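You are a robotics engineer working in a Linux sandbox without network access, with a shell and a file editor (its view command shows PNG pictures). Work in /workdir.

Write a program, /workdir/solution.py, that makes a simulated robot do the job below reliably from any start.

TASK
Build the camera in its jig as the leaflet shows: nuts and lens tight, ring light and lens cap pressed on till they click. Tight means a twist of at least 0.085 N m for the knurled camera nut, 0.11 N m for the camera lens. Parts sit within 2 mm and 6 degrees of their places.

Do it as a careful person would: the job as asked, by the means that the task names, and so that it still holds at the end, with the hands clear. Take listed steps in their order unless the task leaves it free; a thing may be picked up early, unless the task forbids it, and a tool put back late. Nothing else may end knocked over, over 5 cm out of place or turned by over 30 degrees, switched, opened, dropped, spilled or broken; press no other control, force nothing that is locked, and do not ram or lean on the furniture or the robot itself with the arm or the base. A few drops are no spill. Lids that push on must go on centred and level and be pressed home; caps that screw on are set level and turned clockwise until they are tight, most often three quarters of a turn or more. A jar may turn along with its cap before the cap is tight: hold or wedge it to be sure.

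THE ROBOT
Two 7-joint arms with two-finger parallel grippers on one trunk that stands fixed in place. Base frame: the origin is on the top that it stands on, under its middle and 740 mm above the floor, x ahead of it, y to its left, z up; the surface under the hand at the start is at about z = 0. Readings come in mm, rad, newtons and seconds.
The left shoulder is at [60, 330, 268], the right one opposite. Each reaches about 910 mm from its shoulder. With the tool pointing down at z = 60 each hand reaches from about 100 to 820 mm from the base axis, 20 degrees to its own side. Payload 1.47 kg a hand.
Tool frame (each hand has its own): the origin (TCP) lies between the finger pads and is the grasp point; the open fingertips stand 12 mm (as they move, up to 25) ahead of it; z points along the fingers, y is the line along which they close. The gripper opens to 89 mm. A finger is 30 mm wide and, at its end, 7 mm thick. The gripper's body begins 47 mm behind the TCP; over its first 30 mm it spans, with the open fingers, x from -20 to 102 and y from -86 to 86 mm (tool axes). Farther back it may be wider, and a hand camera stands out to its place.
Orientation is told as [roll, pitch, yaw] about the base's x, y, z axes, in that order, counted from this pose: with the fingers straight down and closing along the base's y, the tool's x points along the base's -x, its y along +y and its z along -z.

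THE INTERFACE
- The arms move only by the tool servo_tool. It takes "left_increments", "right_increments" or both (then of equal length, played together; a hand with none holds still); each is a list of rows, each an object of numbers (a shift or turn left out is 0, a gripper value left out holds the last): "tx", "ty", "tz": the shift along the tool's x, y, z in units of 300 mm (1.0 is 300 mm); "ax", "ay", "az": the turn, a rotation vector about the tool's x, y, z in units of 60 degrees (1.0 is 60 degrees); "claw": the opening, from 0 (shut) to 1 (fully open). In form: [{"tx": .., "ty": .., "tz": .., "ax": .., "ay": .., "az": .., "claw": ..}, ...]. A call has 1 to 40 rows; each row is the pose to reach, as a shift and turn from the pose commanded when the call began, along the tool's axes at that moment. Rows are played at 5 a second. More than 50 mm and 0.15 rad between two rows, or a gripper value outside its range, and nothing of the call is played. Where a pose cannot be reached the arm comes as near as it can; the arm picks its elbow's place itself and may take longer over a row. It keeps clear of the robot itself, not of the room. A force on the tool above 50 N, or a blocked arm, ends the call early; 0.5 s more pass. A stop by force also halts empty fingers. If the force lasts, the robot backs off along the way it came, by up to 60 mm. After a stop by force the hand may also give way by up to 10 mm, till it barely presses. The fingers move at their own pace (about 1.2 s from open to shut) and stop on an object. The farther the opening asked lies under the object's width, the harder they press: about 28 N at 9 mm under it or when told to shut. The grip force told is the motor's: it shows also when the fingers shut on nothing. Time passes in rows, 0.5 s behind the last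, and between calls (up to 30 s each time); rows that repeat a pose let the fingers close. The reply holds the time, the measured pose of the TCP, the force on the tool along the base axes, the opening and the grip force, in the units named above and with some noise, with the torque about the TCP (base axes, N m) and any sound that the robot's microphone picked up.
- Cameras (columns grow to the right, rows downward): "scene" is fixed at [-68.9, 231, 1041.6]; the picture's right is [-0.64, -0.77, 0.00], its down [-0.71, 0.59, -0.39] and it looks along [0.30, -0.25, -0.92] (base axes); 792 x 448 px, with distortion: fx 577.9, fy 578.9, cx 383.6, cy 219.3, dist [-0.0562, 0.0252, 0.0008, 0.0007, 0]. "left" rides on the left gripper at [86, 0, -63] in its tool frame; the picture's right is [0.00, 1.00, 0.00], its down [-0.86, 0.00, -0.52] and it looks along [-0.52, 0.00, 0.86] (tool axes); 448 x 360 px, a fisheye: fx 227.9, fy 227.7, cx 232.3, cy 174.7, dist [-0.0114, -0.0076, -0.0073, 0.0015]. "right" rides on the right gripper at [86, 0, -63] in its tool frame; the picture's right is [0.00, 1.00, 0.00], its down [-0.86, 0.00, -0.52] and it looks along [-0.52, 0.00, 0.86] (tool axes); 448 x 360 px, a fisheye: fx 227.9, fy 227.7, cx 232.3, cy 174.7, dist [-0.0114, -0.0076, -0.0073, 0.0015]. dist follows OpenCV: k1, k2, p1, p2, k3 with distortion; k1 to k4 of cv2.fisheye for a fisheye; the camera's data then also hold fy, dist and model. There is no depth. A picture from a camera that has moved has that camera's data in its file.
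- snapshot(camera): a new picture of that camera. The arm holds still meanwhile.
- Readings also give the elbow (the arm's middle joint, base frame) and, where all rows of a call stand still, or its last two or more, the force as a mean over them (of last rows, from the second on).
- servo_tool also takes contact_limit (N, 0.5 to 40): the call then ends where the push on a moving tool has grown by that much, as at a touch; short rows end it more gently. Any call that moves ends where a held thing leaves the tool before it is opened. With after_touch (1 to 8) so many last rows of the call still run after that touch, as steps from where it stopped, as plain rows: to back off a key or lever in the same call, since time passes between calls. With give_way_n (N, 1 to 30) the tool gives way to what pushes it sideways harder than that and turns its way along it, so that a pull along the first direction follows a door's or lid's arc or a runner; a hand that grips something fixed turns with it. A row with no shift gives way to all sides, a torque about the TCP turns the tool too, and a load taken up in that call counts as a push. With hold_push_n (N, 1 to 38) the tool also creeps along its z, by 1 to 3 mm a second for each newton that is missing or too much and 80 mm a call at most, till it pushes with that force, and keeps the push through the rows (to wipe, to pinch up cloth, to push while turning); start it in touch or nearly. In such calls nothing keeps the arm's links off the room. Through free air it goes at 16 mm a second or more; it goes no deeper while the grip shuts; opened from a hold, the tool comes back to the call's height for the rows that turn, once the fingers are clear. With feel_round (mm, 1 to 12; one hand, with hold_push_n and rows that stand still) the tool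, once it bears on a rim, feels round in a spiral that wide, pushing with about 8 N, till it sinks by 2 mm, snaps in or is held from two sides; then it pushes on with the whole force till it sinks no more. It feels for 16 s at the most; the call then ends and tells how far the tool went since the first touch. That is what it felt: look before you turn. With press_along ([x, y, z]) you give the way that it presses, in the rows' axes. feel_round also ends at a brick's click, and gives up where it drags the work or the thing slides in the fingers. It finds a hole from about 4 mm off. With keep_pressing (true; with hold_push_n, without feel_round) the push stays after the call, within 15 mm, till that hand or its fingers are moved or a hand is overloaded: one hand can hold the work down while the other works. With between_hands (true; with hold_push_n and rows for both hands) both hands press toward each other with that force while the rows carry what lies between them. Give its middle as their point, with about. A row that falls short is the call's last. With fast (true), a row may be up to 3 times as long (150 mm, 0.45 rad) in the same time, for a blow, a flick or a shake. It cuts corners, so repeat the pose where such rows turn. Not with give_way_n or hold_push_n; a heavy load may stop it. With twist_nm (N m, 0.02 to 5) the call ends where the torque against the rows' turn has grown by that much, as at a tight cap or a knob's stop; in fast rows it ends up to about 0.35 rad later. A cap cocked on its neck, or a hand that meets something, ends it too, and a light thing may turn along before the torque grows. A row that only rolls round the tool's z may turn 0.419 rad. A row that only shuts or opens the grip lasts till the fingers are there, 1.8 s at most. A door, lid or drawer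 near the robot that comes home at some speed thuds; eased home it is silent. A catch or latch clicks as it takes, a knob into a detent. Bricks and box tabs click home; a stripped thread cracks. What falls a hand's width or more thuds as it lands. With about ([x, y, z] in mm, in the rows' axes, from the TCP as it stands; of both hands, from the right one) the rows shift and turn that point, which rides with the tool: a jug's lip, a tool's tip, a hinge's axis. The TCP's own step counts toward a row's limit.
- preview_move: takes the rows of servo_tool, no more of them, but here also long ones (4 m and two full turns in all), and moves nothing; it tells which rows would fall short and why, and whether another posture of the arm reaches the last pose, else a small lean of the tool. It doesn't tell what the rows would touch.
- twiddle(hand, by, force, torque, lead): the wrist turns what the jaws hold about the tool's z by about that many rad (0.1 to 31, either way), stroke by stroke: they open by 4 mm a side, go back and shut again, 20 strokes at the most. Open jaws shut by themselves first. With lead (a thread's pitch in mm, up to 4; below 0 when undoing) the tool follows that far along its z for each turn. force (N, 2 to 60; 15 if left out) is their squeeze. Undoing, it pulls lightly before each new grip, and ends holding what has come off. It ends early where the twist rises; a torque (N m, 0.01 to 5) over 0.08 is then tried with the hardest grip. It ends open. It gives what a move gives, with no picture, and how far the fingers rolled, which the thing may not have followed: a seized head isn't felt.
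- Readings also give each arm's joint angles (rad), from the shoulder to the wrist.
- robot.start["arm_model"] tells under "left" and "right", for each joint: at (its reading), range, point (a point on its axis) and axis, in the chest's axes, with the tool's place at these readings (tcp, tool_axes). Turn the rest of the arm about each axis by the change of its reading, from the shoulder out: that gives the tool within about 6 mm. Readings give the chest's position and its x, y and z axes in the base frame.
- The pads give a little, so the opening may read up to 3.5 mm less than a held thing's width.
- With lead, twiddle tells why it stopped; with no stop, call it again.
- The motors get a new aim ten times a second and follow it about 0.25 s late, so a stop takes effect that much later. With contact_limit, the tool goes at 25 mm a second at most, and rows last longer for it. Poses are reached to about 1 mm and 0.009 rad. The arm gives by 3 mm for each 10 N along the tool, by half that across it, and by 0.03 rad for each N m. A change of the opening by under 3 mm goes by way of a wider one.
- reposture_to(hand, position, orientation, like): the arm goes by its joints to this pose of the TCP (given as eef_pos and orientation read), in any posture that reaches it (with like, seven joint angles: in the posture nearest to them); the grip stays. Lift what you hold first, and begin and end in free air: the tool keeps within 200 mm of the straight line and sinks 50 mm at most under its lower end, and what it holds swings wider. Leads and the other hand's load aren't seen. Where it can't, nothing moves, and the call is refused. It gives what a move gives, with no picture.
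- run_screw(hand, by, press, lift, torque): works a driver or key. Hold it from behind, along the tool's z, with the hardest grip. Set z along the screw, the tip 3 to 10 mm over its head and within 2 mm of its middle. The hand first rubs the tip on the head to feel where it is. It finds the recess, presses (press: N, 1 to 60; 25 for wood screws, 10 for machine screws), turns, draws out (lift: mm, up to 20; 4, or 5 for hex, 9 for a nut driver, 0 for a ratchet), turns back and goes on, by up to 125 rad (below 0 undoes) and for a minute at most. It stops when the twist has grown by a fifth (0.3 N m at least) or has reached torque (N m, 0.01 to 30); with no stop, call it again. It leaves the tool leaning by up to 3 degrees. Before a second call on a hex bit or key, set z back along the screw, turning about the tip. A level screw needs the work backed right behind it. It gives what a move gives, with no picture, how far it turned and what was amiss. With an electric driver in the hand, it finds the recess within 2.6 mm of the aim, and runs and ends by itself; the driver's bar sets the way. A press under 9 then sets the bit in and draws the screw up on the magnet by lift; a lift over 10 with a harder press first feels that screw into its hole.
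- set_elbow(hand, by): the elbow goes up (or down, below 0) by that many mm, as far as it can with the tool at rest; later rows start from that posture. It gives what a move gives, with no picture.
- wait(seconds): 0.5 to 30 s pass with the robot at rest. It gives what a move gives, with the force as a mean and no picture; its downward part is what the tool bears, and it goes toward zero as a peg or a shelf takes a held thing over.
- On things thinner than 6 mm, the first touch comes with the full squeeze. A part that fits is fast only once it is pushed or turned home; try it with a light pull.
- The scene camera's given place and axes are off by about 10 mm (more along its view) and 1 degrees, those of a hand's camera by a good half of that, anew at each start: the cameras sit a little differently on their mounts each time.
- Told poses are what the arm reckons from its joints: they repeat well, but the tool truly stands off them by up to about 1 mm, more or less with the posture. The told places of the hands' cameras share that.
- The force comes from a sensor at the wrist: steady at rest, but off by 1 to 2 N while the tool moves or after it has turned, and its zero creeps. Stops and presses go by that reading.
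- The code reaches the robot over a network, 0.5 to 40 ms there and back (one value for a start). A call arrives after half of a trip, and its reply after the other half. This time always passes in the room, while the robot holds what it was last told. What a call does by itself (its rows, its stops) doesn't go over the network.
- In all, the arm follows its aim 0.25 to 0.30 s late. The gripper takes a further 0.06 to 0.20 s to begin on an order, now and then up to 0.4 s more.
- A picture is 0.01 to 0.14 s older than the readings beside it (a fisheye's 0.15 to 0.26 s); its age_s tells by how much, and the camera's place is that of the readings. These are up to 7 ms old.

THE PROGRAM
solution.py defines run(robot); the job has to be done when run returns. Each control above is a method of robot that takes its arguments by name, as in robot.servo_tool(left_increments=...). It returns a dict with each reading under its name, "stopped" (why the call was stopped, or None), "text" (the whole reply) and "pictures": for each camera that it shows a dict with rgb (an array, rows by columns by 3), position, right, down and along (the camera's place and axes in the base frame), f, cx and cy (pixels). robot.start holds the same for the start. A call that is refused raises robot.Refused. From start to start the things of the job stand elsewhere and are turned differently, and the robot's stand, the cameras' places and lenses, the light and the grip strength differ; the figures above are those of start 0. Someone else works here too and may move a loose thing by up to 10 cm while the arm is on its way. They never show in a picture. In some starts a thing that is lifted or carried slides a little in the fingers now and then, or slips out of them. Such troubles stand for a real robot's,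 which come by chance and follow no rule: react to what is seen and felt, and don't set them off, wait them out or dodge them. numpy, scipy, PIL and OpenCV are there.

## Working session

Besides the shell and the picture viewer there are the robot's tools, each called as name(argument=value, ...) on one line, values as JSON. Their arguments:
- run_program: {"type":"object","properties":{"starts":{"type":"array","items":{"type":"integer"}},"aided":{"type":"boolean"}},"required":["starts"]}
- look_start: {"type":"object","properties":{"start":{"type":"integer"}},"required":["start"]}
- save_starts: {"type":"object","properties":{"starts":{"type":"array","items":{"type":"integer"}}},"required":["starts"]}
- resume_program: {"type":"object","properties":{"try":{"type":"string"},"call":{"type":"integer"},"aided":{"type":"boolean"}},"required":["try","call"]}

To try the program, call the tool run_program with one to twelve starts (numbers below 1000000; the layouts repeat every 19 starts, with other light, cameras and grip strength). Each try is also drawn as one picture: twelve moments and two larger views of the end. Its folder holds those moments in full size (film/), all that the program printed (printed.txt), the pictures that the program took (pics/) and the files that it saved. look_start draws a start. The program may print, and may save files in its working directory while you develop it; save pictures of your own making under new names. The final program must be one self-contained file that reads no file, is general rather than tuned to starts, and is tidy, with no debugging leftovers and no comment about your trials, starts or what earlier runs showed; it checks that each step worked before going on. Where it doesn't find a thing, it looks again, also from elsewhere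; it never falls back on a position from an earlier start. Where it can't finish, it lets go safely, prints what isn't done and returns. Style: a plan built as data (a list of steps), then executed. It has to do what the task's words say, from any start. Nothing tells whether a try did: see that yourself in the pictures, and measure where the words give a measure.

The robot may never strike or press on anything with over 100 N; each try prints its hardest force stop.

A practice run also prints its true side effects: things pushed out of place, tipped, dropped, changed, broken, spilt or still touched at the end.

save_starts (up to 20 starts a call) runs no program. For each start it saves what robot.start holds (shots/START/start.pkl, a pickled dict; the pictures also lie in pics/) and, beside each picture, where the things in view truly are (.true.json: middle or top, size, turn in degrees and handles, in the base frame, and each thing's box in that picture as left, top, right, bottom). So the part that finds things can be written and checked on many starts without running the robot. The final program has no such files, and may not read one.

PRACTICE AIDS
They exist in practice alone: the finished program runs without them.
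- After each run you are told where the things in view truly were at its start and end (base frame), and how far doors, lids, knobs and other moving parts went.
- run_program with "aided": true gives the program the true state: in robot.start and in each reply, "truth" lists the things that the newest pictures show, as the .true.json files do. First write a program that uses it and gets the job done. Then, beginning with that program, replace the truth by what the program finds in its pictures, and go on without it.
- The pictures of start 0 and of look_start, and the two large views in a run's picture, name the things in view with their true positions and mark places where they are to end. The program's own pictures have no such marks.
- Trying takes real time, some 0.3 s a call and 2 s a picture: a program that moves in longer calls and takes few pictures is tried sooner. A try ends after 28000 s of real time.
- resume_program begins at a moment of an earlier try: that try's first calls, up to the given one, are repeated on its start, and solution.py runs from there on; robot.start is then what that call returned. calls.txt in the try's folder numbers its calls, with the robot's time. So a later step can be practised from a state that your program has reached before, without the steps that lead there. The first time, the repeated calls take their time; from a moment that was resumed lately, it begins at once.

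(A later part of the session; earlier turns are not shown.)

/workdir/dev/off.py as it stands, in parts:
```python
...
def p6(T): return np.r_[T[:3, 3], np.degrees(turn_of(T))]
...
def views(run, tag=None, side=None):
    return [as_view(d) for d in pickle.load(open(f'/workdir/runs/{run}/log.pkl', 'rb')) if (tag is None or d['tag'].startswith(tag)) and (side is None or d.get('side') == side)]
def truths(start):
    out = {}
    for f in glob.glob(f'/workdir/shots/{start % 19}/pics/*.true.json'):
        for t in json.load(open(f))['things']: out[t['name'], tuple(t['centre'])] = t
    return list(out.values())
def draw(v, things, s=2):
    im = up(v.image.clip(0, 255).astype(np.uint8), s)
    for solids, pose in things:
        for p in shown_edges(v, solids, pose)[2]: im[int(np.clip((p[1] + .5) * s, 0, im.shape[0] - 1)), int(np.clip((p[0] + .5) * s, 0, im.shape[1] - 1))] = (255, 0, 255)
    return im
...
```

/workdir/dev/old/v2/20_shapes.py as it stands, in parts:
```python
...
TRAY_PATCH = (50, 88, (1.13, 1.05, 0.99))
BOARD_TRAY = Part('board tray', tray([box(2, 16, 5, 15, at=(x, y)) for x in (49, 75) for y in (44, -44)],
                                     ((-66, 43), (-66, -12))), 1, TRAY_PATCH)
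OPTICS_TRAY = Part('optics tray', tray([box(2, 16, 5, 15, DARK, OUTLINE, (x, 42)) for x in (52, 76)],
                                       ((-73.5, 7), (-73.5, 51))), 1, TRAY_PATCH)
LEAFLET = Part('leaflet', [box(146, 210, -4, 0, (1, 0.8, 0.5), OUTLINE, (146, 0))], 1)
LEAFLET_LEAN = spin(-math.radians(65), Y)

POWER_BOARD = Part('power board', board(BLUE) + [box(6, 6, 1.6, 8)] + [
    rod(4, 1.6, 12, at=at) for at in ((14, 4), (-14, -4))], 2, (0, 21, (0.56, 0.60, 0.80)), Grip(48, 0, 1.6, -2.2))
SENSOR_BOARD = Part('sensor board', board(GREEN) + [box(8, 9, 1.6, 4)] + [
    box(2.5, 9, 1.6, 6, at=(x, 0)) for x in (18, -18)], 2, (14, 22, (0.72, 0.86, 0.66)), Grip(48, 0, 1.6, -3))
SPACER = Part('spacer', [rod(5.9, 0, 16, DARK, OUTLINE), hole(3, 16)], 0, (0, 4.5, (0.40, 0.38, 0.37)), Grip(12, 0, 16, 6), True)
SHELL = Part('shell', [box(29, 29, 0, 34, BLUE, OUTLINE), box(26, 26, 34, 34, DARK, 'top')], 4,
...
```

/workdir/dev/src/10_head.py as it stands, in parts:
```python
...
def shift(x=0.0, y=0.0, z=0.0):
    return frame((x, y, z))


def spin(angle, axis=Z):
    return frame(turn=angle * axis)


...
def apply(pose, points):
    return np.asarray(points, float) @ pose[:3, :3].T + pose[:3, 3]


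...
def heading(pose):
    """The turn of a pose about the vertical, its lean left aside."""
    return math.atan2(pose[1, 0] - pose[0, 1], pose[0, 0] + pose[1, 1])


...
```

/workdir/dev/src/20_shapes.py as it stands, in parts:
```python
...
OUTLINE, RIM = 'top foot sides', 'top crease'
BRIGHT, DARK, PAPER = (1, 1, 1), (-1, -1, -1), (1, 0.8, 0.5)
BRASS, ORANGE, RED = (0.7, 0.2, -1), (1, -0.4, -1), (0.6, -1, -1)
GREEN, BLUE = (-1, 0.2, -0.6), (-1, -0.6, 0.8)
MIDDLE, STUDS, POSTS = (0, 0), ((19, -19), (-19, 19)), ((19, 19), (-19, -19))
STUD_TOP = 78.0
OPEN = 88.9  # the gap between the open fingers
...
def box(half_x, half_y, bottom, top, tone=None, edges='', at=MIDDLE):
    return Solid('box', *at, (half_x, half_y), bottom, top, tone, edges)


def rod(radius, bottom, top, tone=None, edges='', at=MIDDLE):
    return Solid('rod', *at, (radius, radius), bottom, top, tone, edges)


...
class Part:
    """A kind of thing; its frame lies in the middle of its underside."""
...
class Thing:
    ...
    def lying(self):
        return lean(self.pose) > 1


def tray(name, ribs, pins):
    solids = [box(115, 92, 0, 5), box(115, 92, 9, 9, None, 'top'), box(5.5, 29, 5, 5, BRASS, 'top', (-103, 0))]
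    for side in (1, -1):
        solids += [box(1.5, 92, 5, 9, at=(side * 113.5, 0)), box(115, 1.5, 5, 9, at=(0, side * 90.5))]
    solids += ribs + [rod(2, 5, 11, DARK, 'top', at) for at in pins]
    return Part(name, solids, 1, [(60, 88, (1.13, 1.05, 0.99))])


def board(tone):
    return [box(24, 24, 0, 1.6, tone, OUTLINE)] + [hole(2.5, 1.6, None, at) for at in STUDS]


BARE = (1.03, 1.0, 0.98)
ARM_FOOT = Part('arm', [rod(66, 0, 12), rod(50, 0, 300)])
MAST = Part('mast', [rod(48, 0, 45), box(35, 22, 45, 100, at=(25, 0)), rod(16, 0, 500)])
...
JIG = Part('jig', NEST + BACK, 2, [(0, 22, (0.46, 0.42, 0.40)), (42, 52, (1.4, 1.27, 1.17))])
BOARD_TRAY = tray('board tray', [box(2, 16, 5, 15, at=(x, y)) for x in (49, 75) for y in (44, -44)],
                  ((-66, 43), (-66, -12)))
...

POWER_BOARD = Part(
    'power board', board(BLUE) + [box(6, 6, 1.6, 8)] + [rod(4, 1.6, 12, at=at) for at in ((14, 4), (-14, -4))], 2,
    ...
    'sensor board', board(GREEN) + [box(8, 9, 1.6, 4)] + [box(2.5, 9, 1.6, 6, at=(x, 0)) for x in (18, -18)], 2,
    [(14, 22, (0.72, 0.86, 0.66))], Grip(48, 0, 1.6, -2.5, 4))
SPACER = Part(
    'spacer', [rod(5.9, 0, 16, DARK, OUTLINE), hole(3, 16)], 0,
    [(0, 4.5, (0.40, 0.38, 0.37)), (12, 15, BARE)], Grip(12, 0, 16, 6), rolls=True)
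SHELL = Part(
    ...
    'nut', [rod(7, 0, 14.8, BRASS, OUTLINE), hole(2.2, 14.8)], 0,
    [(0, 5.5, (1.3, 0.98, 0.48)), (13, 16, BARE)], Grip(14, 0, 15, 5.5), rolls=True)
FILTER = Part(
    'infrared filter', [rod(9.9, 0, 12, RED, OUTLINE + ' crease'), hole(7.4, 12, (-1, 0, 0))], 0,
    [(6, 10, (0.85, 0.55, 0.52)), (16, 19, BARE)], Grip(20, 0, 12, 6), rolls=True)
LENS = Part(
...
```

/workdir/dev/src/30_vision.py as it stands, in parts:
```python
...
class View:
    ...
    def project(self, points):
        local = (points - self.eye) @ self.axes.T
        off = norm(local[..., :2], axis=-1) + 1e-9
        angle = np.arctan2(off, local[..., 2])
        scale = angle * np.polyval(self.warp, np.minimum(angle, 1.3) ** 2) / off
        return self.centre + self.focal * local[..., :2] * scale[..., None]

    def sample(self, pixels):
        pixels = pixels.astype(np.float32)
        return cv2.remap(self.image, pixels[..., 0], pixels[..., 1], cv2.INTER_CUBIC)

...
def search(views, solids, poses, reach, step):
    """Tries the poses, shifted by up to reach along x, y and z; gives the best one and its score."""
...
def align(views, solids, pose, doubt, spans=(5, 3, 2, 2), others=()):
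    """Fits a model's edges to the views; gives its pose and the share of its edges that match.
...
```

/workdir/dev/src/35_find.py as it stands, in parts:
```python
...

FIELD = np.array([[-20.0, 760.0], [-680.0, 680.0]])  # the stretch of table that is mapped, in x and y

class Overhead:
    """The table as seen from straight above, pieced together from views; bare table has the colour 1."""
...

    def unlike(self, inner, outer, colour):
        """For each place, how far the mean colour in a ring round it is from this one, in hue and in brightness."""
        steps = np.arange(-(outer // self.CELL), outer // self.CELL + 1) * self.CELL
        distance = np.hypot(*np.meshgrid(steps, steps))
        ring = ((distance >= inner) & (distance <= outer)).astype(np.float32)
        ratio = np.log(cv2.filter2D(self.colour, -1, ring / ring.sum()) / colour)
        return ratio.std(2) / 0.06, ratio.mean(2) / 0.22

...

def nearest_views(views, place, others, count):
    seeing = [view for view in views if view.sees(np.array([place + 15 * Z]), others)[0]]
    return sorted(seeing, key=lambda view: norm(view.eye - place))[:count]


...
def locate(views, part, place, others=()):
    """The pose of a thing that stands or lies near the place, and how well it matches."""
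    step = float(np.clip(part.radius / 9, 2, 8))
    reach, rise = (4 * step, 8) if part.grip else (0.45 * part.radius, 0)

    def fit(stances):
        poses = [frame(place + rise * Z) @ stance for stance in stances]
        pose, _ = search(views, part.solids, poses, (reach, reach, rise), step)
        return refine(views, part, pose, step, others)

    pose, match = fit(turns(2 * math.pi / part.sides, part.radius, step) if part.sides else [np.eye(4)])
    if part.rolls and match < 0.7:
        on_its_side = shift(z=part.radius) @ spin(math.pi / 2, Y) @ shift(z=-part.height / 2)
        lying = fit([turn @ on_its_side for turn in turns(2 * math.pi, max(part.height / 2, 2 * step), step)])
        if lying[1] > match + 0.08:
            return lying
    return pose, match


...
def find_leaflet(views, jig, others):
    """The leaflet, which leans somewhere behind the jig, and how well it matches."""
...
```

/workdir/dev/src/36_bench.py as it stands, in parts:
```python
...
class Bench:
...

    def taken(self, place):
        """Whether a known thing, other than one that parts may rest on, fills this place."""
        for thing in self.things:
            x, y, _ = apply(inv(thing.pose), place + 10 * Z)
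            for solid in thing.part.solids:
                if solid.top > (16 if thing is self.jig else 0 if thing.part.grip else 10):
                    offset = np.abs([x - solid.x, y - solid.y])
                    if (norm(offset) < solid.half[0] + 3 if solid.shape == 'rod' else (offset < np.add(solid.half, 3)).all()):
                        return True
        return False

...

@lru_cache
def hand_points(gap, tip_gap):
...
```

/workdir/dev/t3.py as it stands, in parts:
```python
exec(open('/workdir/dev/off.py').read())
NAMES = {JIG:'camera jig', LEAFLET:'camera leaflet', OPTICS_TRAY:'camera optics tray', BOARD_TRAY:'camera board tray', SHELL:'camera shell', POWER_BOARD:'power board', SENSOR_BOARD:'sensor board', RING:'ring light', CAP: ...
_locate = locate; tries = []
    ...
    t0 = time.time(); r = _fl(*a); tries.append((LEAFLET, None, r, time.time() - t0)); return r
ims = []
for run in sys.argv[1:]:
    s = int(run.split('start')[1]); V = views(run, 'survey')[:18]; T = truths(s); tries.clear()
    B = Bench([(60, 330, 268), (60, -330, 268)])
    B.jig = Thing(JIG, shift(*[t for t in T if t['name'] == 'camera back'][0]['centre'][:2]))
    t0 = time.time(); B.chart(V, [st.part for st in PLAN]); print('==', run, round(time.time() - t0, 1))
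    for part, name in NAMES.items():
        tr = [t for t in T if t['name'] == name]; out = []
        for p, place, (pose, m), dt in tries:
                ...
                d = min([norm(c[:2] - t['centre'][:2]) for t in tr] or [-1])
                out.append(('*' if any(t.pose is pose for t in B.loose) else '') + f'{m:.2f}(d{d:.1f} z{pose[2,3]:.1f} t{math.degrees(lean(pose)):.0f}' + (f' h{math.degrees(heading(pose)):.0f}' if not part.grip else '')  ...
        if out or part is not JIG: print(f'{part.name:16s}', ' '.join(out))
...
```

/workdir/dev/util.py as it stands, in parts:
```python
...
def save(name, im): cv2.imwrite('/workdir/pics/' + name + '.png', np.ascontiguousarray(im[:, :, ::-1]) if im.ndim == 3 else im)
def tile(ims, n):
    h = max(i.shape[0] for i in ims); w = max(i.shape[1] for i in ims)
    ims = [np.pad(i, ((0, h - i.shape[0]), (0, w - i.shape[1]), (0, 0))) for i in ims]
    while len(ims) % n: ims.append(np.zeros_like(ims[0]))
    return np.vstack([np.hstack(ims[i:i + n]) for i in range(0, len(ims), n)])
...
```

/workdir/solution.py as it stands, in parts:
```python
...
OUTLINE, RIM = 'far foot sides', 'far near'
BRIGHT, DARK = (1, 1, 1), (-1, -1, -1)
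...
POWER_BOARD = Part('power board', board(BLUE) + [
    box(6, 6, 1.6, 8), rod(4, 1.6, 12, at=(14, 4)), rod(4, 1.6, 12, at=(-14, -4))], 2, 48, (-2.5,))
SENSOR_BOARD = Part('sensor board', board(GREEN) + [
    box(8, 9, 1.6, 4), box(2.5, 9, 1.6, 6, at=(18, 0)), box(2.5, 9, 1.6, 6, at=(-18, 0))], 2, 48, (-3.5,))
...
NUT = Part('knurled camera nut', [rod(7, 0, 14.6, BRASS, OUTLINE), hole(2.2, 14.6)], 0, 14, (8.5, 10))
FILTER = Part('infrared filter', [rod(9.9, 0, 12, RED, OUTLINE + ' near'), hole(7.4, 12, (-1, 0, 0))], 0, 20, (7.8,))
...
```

View /workdir/pics/a.png

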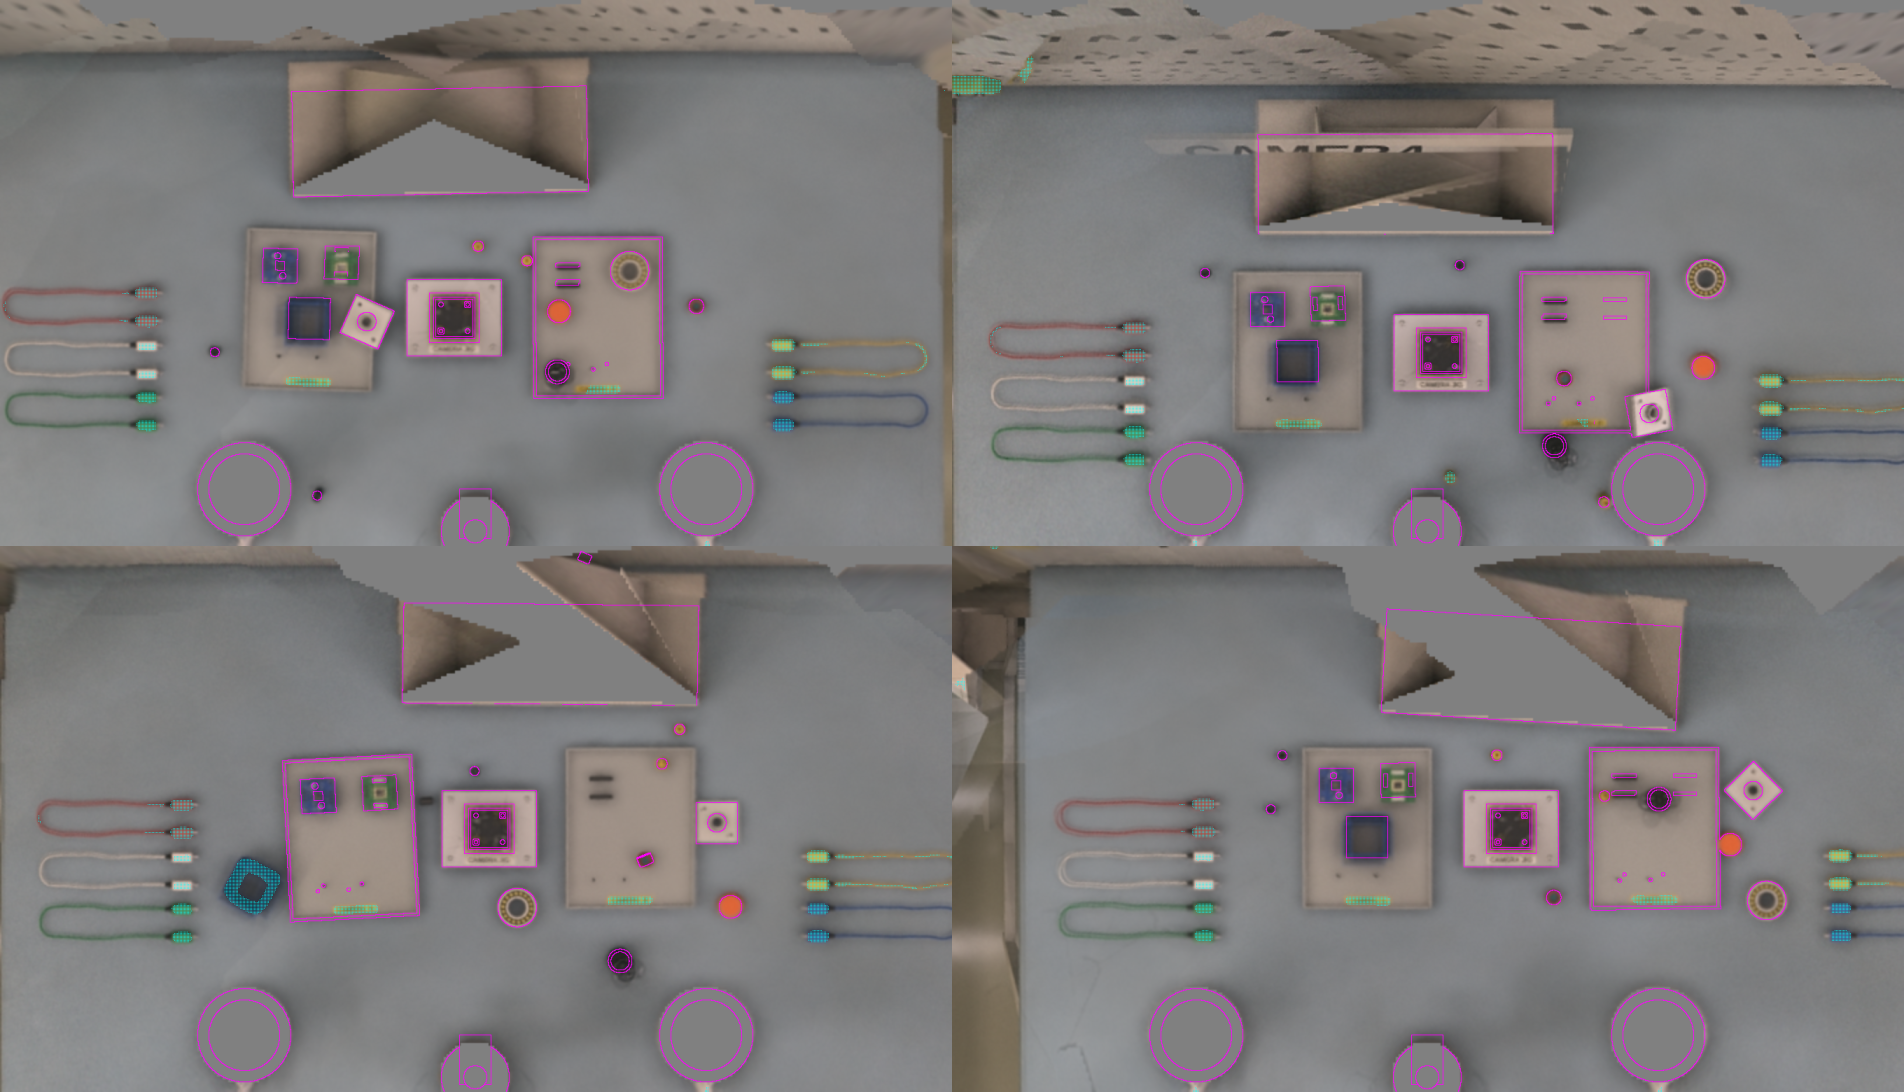

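```bash
cd /workdir/dev; python3 - <<'EOF'
s = open('src/20_shapes.py').read()
a = s.index('def tray('); b = s.index('def board(')
s = s[:a] + s[b:]
a = s.index("BOARD_TRAY = tray("); b = s.index("POWER_BOARD = Part(")
s = s[:a] + '''TRAY = Part(
    'tray', [box(115, 92, 0, 5), box(115, 92, 9, 9, None, 'top'), box(5.5, 29, 5, 5, BRASS, 'top', (-103, 0))]
    + [box(1.5, 92, 5, 9, at=(x, 0)) for x in (113.5, -113.5)]
    + [box(115, 1.5, 5, 9, at=(0, y)) for y in (90.5, -90.5)]
    + [rod(2, 5, 11, at=at) for at in ((-66, 43), (-66, -12), (-73.5, 7), (-73.5, 51))], 1,
    [(50, 90, (1.13, 1.05, 0.99))])
RIB = Part('tray rib', [box(3, 17, 5, 15)])
RIB_PLACES = [shift(x, y) for x in (51, 75.5) for y in (43, -43)]  # a tray has some of them
LEAFLET = Part('leaflet', [box(148.5, 210, -4, 0, PAPER, OUTLINE, (148.5, 0))], 1)
LEAFLET_LEAN = shift(z=5) @ spin(-math.radians(60), Y)

''' + s[b:]
rep = {"[(0, 4.5, (0.40, 0.38, 0.37)), (12, 15, BARE)]": "[(0, 4.5, (0.40, 0.38, 0.37))]",
 "[(0, 5.5, (1.3, 0.98, 0.48)), (13, 16, BARE)]": "[(0, 5.5, (1.3, 0.98, 0.48))]",
 "[(6, 10, (0.85, 0.55, 0.52)), (16, 19, BARE)]": "[(6, 10, (0.85, 0.55, 0.52))]",
 "[(14, 22, (0.72, 0.86, 0.66))]": "[(10, 24, (0.72, 0.86, 0.66))]",
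 "BARE = (1.03, 1.0, 0.98)\n": "",
 "GREEN, BLUE = (-1, 0.2, -0.6), (-1, -0.6, 0.8)\n": "GREEN, BLUE = (-1, 0.2, -0.6), (-1, -0.6, 0.8)\nBARE = (1.03, 1.0, 0.98)  # table or tray floor, against the table's colour\n",
}
for a, b in rep.items():
    assert a in s, a
    s = s.replace(a, b)
open('src/20_shapes.py', 'w').write(s)

s = open('src/35_find.py').read()
s = s.replace("[[-20.0, 760.0], [-680.0, 680.0]]", "[[-20.0, 650.0], [-660.0, 660.0]]")
a = s.index("    def unlike("); b = s.index("def nearest_views")
s = s[:a] + '''    def mean(self, inner, outer):
        """For each place, the logarithm of the mean colour in a ring round it."""
        steps = np.arange(-(outer // self.CELL), outer // self.CELL + 1) * self.CELL
        distance = np.hypot(*np.meshgrid(steps, steps))
        ring = ((distance >= inner) & (distance <= outer)).astype(np.float32)
        return np.log(cv2.filter2D(self.colour, -1, ring / ring.sum()))

    def spots(self, part):
        """The middles of the patches that look like the part, each with how unlike it is; the likeliest first."""
        rings = [*part.rings, (1.25 * part.radius + 4, 1.25 * part.radius + 10, BARE)]
        seen = np.stack([self.mean(inner, outer) for inner, outer, _ in rings], 2)
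        wanted = np.log([colour for _, _, colour in rings])
        pattern = wanted - wanted.mean(0)
        pattern -= 0.6 * pattern.mean(1, keepdims=True)
        strength = (seen * pattern).sum((2, 3)) / (wanted * pattern).sum()
        size = 2 * int(0.7 * part.radius / self.CELL) + 1
        peaks = (strength == cv2.dilate(strength, np.ones((size, size)))) & (strength > 0.4)
        ratio = seen[peaks] - wanted
        unlike = np.hypot(ratio.std(2) / 0.06, ratio.mean(2) / 0.22).mean(1)
        return [(self.places[peaks][k] * [1, 1, 0], unlike[k]) for k in np.argsort(unlike) if unlike[k] < 2.8]

    def oddities(self):
        """The places that are too colourful or too bright for bare table."""
        ratio = self.mean(0, 3) - np.log(BARE)
        return self.places[(ratio.std(2) > 0.15) | (ratio.mean(2) > 0.33)]

    def bare(self, places):
        """Whether each of the places looks like the bare floor of a tray."""
        cells = np.clip(np.rint((places[:, :2] - FIELD[:, 0]) / self.CELL), 0, np.subtract(self.colour.shape[:2], 1))
        ratio = np.log(self.colour[tuple(cells.astype(int).T)] / TRAY.rings[0][2])
        return (ratio.std(1) < 0.05) & (ratio.mean(1) > -0.2)


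''' + s[b:]
s = s.replace("if lying[1] > match + 0.08:", "if lying[1] > match + 0.12:")
open('src/35_find.py', 'w').write(s)

s = open('src/36_bench.py').read()
a = s.index("    def taken("); b = s.index("@lru_cache")
s = s[:a] + '''    def taken(self, part, place):
        """Whether something known leaves no room for such a part at this place."""
        for thing in self.things:
            x, y, _ = np.abs(apply(spin(-heading(thing.pose)), place - thing.pose[:3, 3]))
            if thing.part is LEAFLET:
                near = place[0] > thing.pose[0, 3] + 10 and y < 210
            elif thing.part is TRAY:
                near = part is TRAY and x < 150 and y < 150
            elif thing is self.jig:
                near = max(x, y) < (120 if part is TRAY else 38)
            elif thing.part is RIB:
                near = part.radius < 20 and x < 5 and y < 19
            else:
                near = norm((place - thing.middle)[:2]) < thing.part.radius + 0.5 * part.radius
            if near:
                return True
        return False

    def find(self, views, overhead, part):
        """Looks for one more thing of this kind."""
        spots = (spot for spot in overhead.spots(part) if not self.taken(part, spot[0]))
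        best, best_score = None, 0.2 if part.grip else 0.1
        for place, unlike in itertools.islice(spots, 6):
            near = nearest_views(views, place, self.things, 4 if part.grip else 6)
            if near and 0.85 - 0.15 * unlike > best_score:
                pose, match = locate(near, part, place, self.things)
                thing = Thing(part, pose)
                score = match - 0.15 * unlike - 0.1 * thing.lying
                if score > best_score and not self.taken(part, thing.middle):
                    best, best_score = thing, score
            if best_score > (0.45 if part.grip else 0.25):
                break
        if best:
            self.loose.append(best)
        return best

    def chart(self, views, parts):
        """Finds the leaflet, the trays and these parts afresh, the large before the small."""
        self.loose = []
        pose, match = find_leaflet(views, self.jig.pose, self.robot)
        if match > 0.2:
            self.loose.append(Thing(LEAFLET, pose))
        overhead = Overhead(views, self.robot + self.loose)
        for tray in filter(None, [self.find(views, overhead, TRAY) for _ in range(2)]):
            for rib in (tray.pose @ place for place in RIB_PLACES):
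                if overhead.bare(apply(rib, [y * Y for y in range(-12, 13, 4)])).sum() < 2:
                    self.loose.append(Thing(RIB, rib))
        for part in sorted(parts, key=lambda part: -part.radius):
            self.find(views, overhead, part)
        odd = overhead.oddities()
        for thing in self.loose:
            if thing.part.grip:
                odd = odd[norm((odd - thing.middle)[:, :2], axis=1) > 1.5 * thing.part.radius + thing.part.height / 2]
        self.clutter = odd + 5 * Z


''' + s[b:]
open('src/36_bench.py', 'w').write(s)

s = open('t3.py').read()
s = s.replace("OPTICS_TRAY:'camera optics tray', BOARD_TRAY:'camera board tray'", "TRAY:'tray'").replace("t['name'] == name]", "t['name'] == name or part is TRAY and 'tray' in t['name']]")
s = s.replace("ims = []\n", '''ims = []
_sp = Overhead.spots; U = {}
def spots(self, part):
    r = _sp(self, part)
    for p, u in r: U[part, tuple(p)] = u
    return r
Overhead.spots = spots
''')
s = s.replace("""f'{m:.2f}(d{d:.1f}""", """f'{m:.2f}/{U.get((part, tuple(place)), 0) if place is not None else 0:.1f}(d{d:.1f} s{0 if place is None else norm((c - place)[:2]):.0f}""")
open('t3.py', 'w').write(s)
EOF
python3 t3.py 022_start1 022_start3 022_start13 022_start14
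```

```text
== 022_start1 44.9
leaflet          *0.98/0.0(d1.6 s0 z5.8 t60 h1 2s)
tray             *0.58/0.4(d0.5 s31 z-0.0 t0 h-2 3s) 0.28/0.5(d376.6 s59 z-0.0 t0 h-91 2s) *0.61/0.6(d0.2 s30 z-0.0 t0 h0 3s)
shell            *0.86/0.5(d1.0 s12 z5.5 t0 1s)
power board      *0.88/0.4(d0.9 s3 z14.3 t0 2s)
sensor board     *0.46/0.5(d8.4 s4 z13.8 t18 2s) 0.43/0.7(d349.9 s5 z6.7 t0 2s) 0.34/0.8(d32.2 s4 z15.6 t0 3s) 0.40/0.9(d369.0 s15 z8.1 t26 2s) 0.28/1.1(d184.2 s8 z13.4 t0 2s) 0.24/1.1(d268.5 s5 z9.8 t14 2s)
ring light       0.21/0.6(d257.6 s15 z-1.0 t0 1s) *0.82/0.7(d0.6 s1 z4.4 t0 1s)
lens cap         *0.83/0.5(d0.4 s0 z4.2 t0 1s)
lens             *0.70/0.8(d0.5 s2 z3.4 t0 4s)
infrared filter  *0.75/0.5(d0.5 s3 z-0.8 t0 0s)
nut              *0.82/0.4(d0.4 s1 z-0.5 t0 0s) *0.80/0.5(d0.5 s0 z0.0 t0 0s)
front plate      *0.84/0.4(d0.7 s2 z8.6 t0 1s)
spacer           *0.73/0.4(d0.3 s0 z1.0 t0 0s) *0.73/0.8(d0.2 s5 z0.1 t0 0s)
== 022_start3 54.0
leaflet          *0.92/0.0(d0.7 s0 z5.0 t60 h0 2s)
tray             *0.64/0.3(d1.2 s51 z-0.0 t0 h-0 3s) 0.30/0.5(d374.0 s60 z-0.0 t0 h87 3s) *0.59/0.5(d0.7 s30 z-0.0 t0 h0 3s)
shell            *0.68/0.7(d1.3 s9 z1.7 t0 1s)
power board      *0.76/0.3(d0.9 s3 z14.1 t0 2s)
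sensor board     *0.43/0.4(d8.5 s3 z11.7 t0 2s) 0.45/0.7(d342.3 s5 z2.3 t0 2s) 0.32/0.8(d32.0 s4 z15.6 t0 2s) 0.36/0.9(d352.1 s6 z4.8 t17 2s) 0.24/1.1(d81.0 s6 z8.6 t0 2s) 0.29/1.1(d462.1 s11 z12.0 t0 2s)
ring light       *0.75/0.4(d0.7 s1 z-1.0 t0 1s)
lens cap         *0.85/0.2(d1.6 s3 z-4.7 t0 1s)
lens             *0.62/1.3(d1.5 s6 z-1.3 t0 3s) 0.27/2.2(d603.5 s3 z-2.1 t0 3s) 0.17/2.2(d100.4 s9 z-2.9 t0 3s)
infrared filter  *0.66/0.5(d0.8 s1 z4.1 t0 1s)
nut              *0.64/0.8(d0.9 s4 z-1.8 t0 1s) 0.48/0.9(d208.6 s1 z-3.7 t0 1s) 0.50/1.1(d249.3 s1 z3.0 t96 1s) *0.76/1.1(d112.4 s4 z2.3 t96 1s)
front plate      *0.63/0.7(d3.4 s5 z2.9 t7 2s)
spacer           *0.70/0.5(d1.2 s2 z0.6 t0 0s) *0.88/0.5(d1.3 s0 z-0.2 t0 0s)
== 022_start13 58.3
leaflet          *0.71/0.0(d-1.0 s0 z4.4 t61 h-1 1s)
tray             *0.57/0.4(d0.3 s35 z-0.0 t0 h-0 3s) *0.24/0.4(d20.8 s58 z-0.0 t0 h-94 4s) 0.24/0.6(d372.3 s79 z-0.0 t0 h-90 4s) 0.26/0.6(d333.1 s63 z-0.0 t0 h-90 3s) 0.16/0.6(d389.9 s56 z-0.0 t0 h-9 4s) 0.17/0.7(d324.0 s28 z-0.0 t0 h-90 3s) 0.15/0.8(d250.8 s41 z0.0 t0 h0 3s)
shell            0.14/0.9(d547.0 s19 z1.3 t0 1s) 0.24/1.2(d165.6 s7 z-1.8 t0 1s) 0.17/1.3(d260.6 s11 z-4.3 t23 1s) *0.85/1.7(d0.7 s16 z0.6 t0 1s)
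power board      *0.80/0.3(d0.4 s5 z14.5 t0 3s)
sensor board     *0.64/0.4(d0.8 s1 z15.4 t0 2s)
ring light       *0.87/0.5(d0.6 s0 z-1.4 t0 1s)
lens cap         *0.82/0.3(d0.7 s3 z-3.2 t0 1s)
lens             *0.67/0.9(d1.1 s4 z-1.6 t0 4s)
infrared filter  *0.74/0.6(d0.7 s1 z8.2 t98 1s)
nut              *0.78/0.5(d1.0 s1 z-1.8 t0 0s) *0.96/0.6(d0.6 s1 z2.7 t0 0s)
front plate      *0.83/0.3(d0.5 s1 z-1.5 t0 2s)
spacer           *0.62/0.8(d0.4 s1 z1.7 t0 1s) 0.40/0.8(d376.0 s1 z-5.1 t0 1s) 0.37/0.9(d385.6 s1 z-4.0 t0 1s) *0.69/1.1(d0.3 s6 z6.0 t91 1s) 0.69/1.1(d0.3 s4 z6.0 t91 1s) 0.42/1.3(d414.7 s1 z-5.1 t0 1s) 0.46/1.3(d398.1 s1 z-4.1 t0 1s)
== 022_start14 55.6
leaflet          *0.75/0.0(d7.8 s0 z4.5 t60 h-3 1s)
tray             *0.44/0.3(d1.0 s25 z-0.0 t0 h0 3s) *0.29/0.6(d373.1 s75 z-0.0 t0 h-90 3s) 0.27/0.6(d786.1 s55 z-0.0 t0 h89 3s) 0.16/0.6(d551.7 s57 z0.0 t0 h-75 3s) 0.30/0.7(d846.7 s66 z-0.0 t0 h-92 3s) 0.16/0.7(d585.9 s39 z-0.0 t0 h-90 3s) 0.29/0.7(d481.6 s41 z-0.0 t0 h-180 2s)
shell            *0.79/0.7(d0.8 s1 z0.5 t0 1s)
power board      *0.73/0.4(d1.0 s4 z10.8 t0 2s)
sensor board     *0.50/0.5(d7.5 s6 z9.9 t0 2s) 0.41/0.7(d343.5 s4 z1.4 t0 2s) 0.28/0.8(d32.7 s4 z14.8 t0 2s) 0.30/1.0(d361.7 s10 z3.5 t18 2s) 0.23/1.1(d596.1 s6 z7.6 t23 2s) 0.25/1.1(d565.0 s11 z-9.3 t12 2s)
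ring light       *0.64/0.3(d1.1 s1 z-1.9 t0 1s)
lens cap         *0.74/0.2(d0.5 s2 z-2.4 t0 1s)
lens             *0.66/0.6(d1.8 s2 z3.3 t0 4s)
infrared filter  *0.77/0.5(d0.9 s1 z-0.6 t0 0s)
nut              *0.76/0.5(d0.5 s1 z-1.5 t0 0s) *0.76/0.7(d0.9 s1 z3.7 t0 0s)
front plate      *0.71/0.5(d0.7 s1 z-0.8 t0 2s)
spacer           *0.80/0.5(d1.4 s1 z-1.5 t0 0s) *0.63/0.6(d0.7 s1 z-1.0 t0 1s)
```

```bash
cd /workdir/dev; cat > t7.py <<'EOF'
exec(open('/workdir/dev/off.py').read())
ims=[]
def crop(v, part, pose, half=28, s=5):
    c = v.project(apply(pose, part.height/2*Z)); im = draw(v, [(part.solids, pose)], s)
    x, y = (c*s).astype(int); im = np.pad(im, ((half*s,)*2, (half*s,)*2, (0,0)))
    return im[y:y+2*half*s, x:x+2*half*s]
for s, name, part in ((1,'sensor board',SENSOR_BOARD),(13,'infrared filter',FILTER),(3,'knurled camera nut',NUT)):
    V = views(f'022_start{s}', 'survey'); t = [t for t in truths(s) if t['name']==name]; t = sorted(t, key=lambda t:-t['centre'][0])[0]
    pose = shift(*t['centre'][:2], t['foot_top_z'][0]) @ spin(math.radians(t['yaw']+90))
    near = nearest_views(V, pose[:3,3]*[1,1,0], [], 4)
    p, m = align(near, part.solids, pose, [2,2,2,1e-4,1e-4,.05 if part.sides else 1e-4], (3,2,2))
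    print(name, p6(pose), p6(p), m, search(near, part.solids, [p], (0,0,0), 2.67)[1], search(near, part.solids, [p], (11,11,8), 2.67))
    ims += [crop(v, part, p) for v in near]
save('a', tile(ims, 4))
EOF
python3 t7.py
```

```text
sensor board [376. 190.  15.   0.   0.  -2.] [376.19 190.77  14.    -0.    -0.    -2.06] 0.6159587085639318 0.4223797417280818 (array([[  1.  ,   0.04,  -0.  , 384.2 ],
       [ -0.04,   1.  ,   0.  , 190.77],
       [  0.  ,  -0.  ,   1.  ,  16.67],
       [  0.  ,   0.  ,   0.  ,   1.  ]]), 0.48578680779028016)
infrared filter [ 311. -243.    5.    0.    0.  -53.] [ 310.4  -242.45    3.12    0.     -0.    -53.  ] 0.6322347137050592 0.8101114394563003 (array([[   0.6 ,    0.8 ,   -0.  ,  310.4 ],
       [  -0.8 ,    0.6 ,   -0.  , -242.45],
       [  -0.  ,    0.  ,    1.  ,    3.12],
       [   0.  ,    0.  ,    0.  ,    1.  ]]), 0.8101114394563005)
knurled camera nut [ 76. -32.   0.   0.   0.  77.] [ 74.47 -32.17  -3.74   0.     0.    77.  ] 0.694078947368421 0.6672577632901084 (array([[  0.22,  -0.97,   0.  ,  74.47],
       [  0.97,   0.22,   0.  , -32.17],
       [ -0.  ,   0.  ,   1.  ,  -3.74],
       [  0.  ,   0.  ,   0.  ,   1.  ]]), 0.6672577632901084)
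```

View /workdir/pics/a.png

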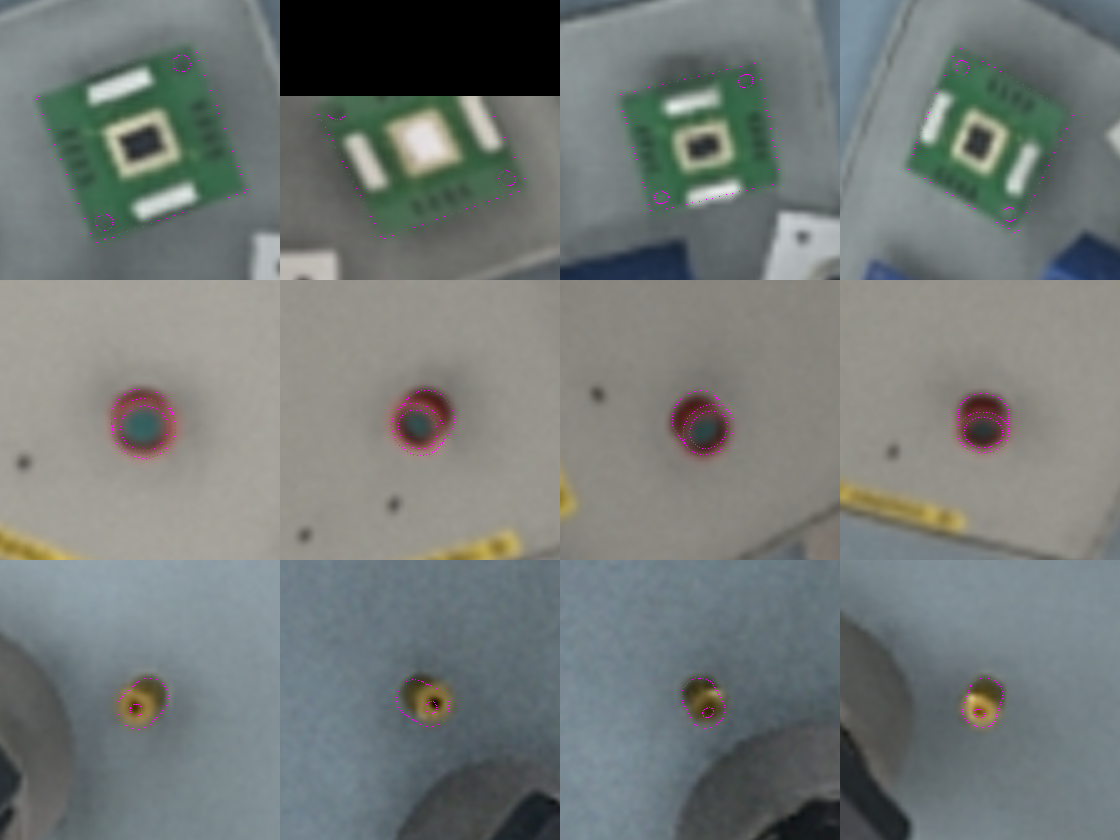

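```bash
cd /workdir/dev; cat > t8.py <<'EOF'
exec(open('/workdir/dev/off.py').read())
ims=[]
for name, part, zs in (('sensor board', SENSOR_BOARD, (1.6, 4, 6)), ('power board', POWER_BOARD, (1.6, 8, 12))):
    V = views('008_start0', 'pre ' + name)
    for v in V:
        for z in zs:
            x, y = np.meshgrid(np.arange(30,-30,-.2), np.arange(30,-30,-.2), indexing='ij')
            im = v.sample(v.project(apply(v.info['pose'], np.stack([x,y,0*x+z],-1)))).clip(0,255).astype(np.uint8)
            im[::25, ::5] = 255; im[::5, ::25] = 255; ims.append(im)
save('a', tile(ims, 6))
EOF
python3 t8.py
```

```text
(no output)
```

View /workdir/pics/a.png

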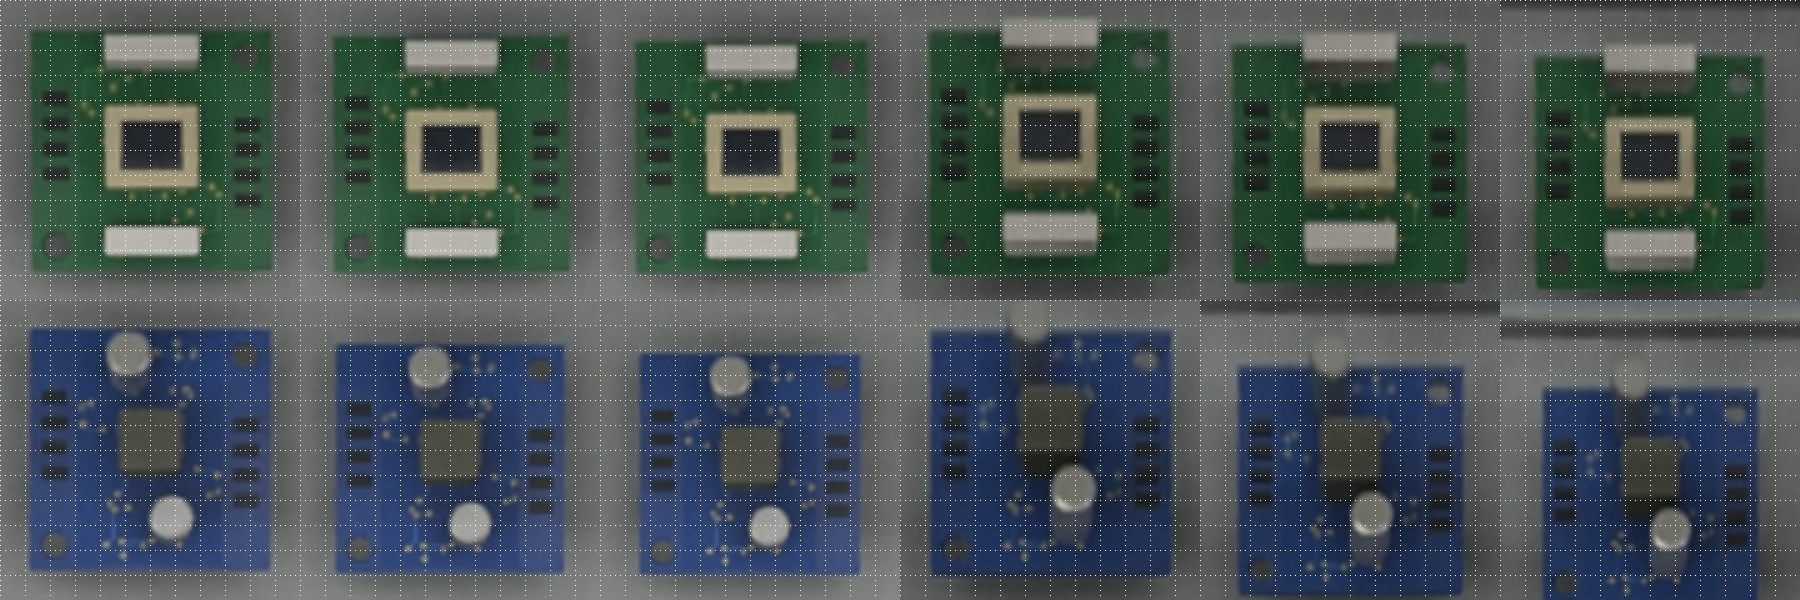

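```bash
cd /workdir/dev; cat > t8.py <<'EOF'
exec(open('/workdir/dev/off.py').read())
for name, part, feats in (('sensor board', SENSOR_BOARD, [box(2.5, 9, 1.6, 5.3, BRIGHT, 'top', (x, 0)) for x in (18.3, -18.3)] + [box(8, 9, 1.6, 4.3, PAPER, RIM), box(4.7,5.8,4.4,4.4,DARK,'top')]), ('power board', POWER_BOARD, [rod(4, 1.6, 11.5, PAPER, RIM, at) for at in ((15, 4), (-15, -4))])):
    V = views('008_start0', 'pre ' + name); pose = V[0].info['pose']
    for f in feats:
        p, m = align(V, [f], pose, [2,2,2,1e-4,1e-4,1e-4], (3,2,2)); print(name, f[1:6], p6(inv(pose) @ p)[:3], round(m, 2))
EOF
python3 t8.py
```

```text
sensor board (18.3, 0, (2.5, 9), 1.6, 5.3) [ 0.05 -0.19  0.93] 0.95
sensor board (-18.3, 0, (2.5, 9), 1.6, 5.3) [-0.13 -0.09  0.74] 0.95
sensor board (0, 0, (8, 9), 1.6, 4.3) [ 0.03 -0.04  0.16] 0.98
sensor board (0, 0, (4.7, 5.8), 4.4, 4.4) [0.03 0.07 0.27] 0.89
power board (15, 4, (4, 4), 1.6, 11.5) [ 0.05  0.06 -0.08] 0.79
power board (-15, -4, (4, 4), 1.6, 11.5) [-0.08  0.08 -0.51] 0.97
```

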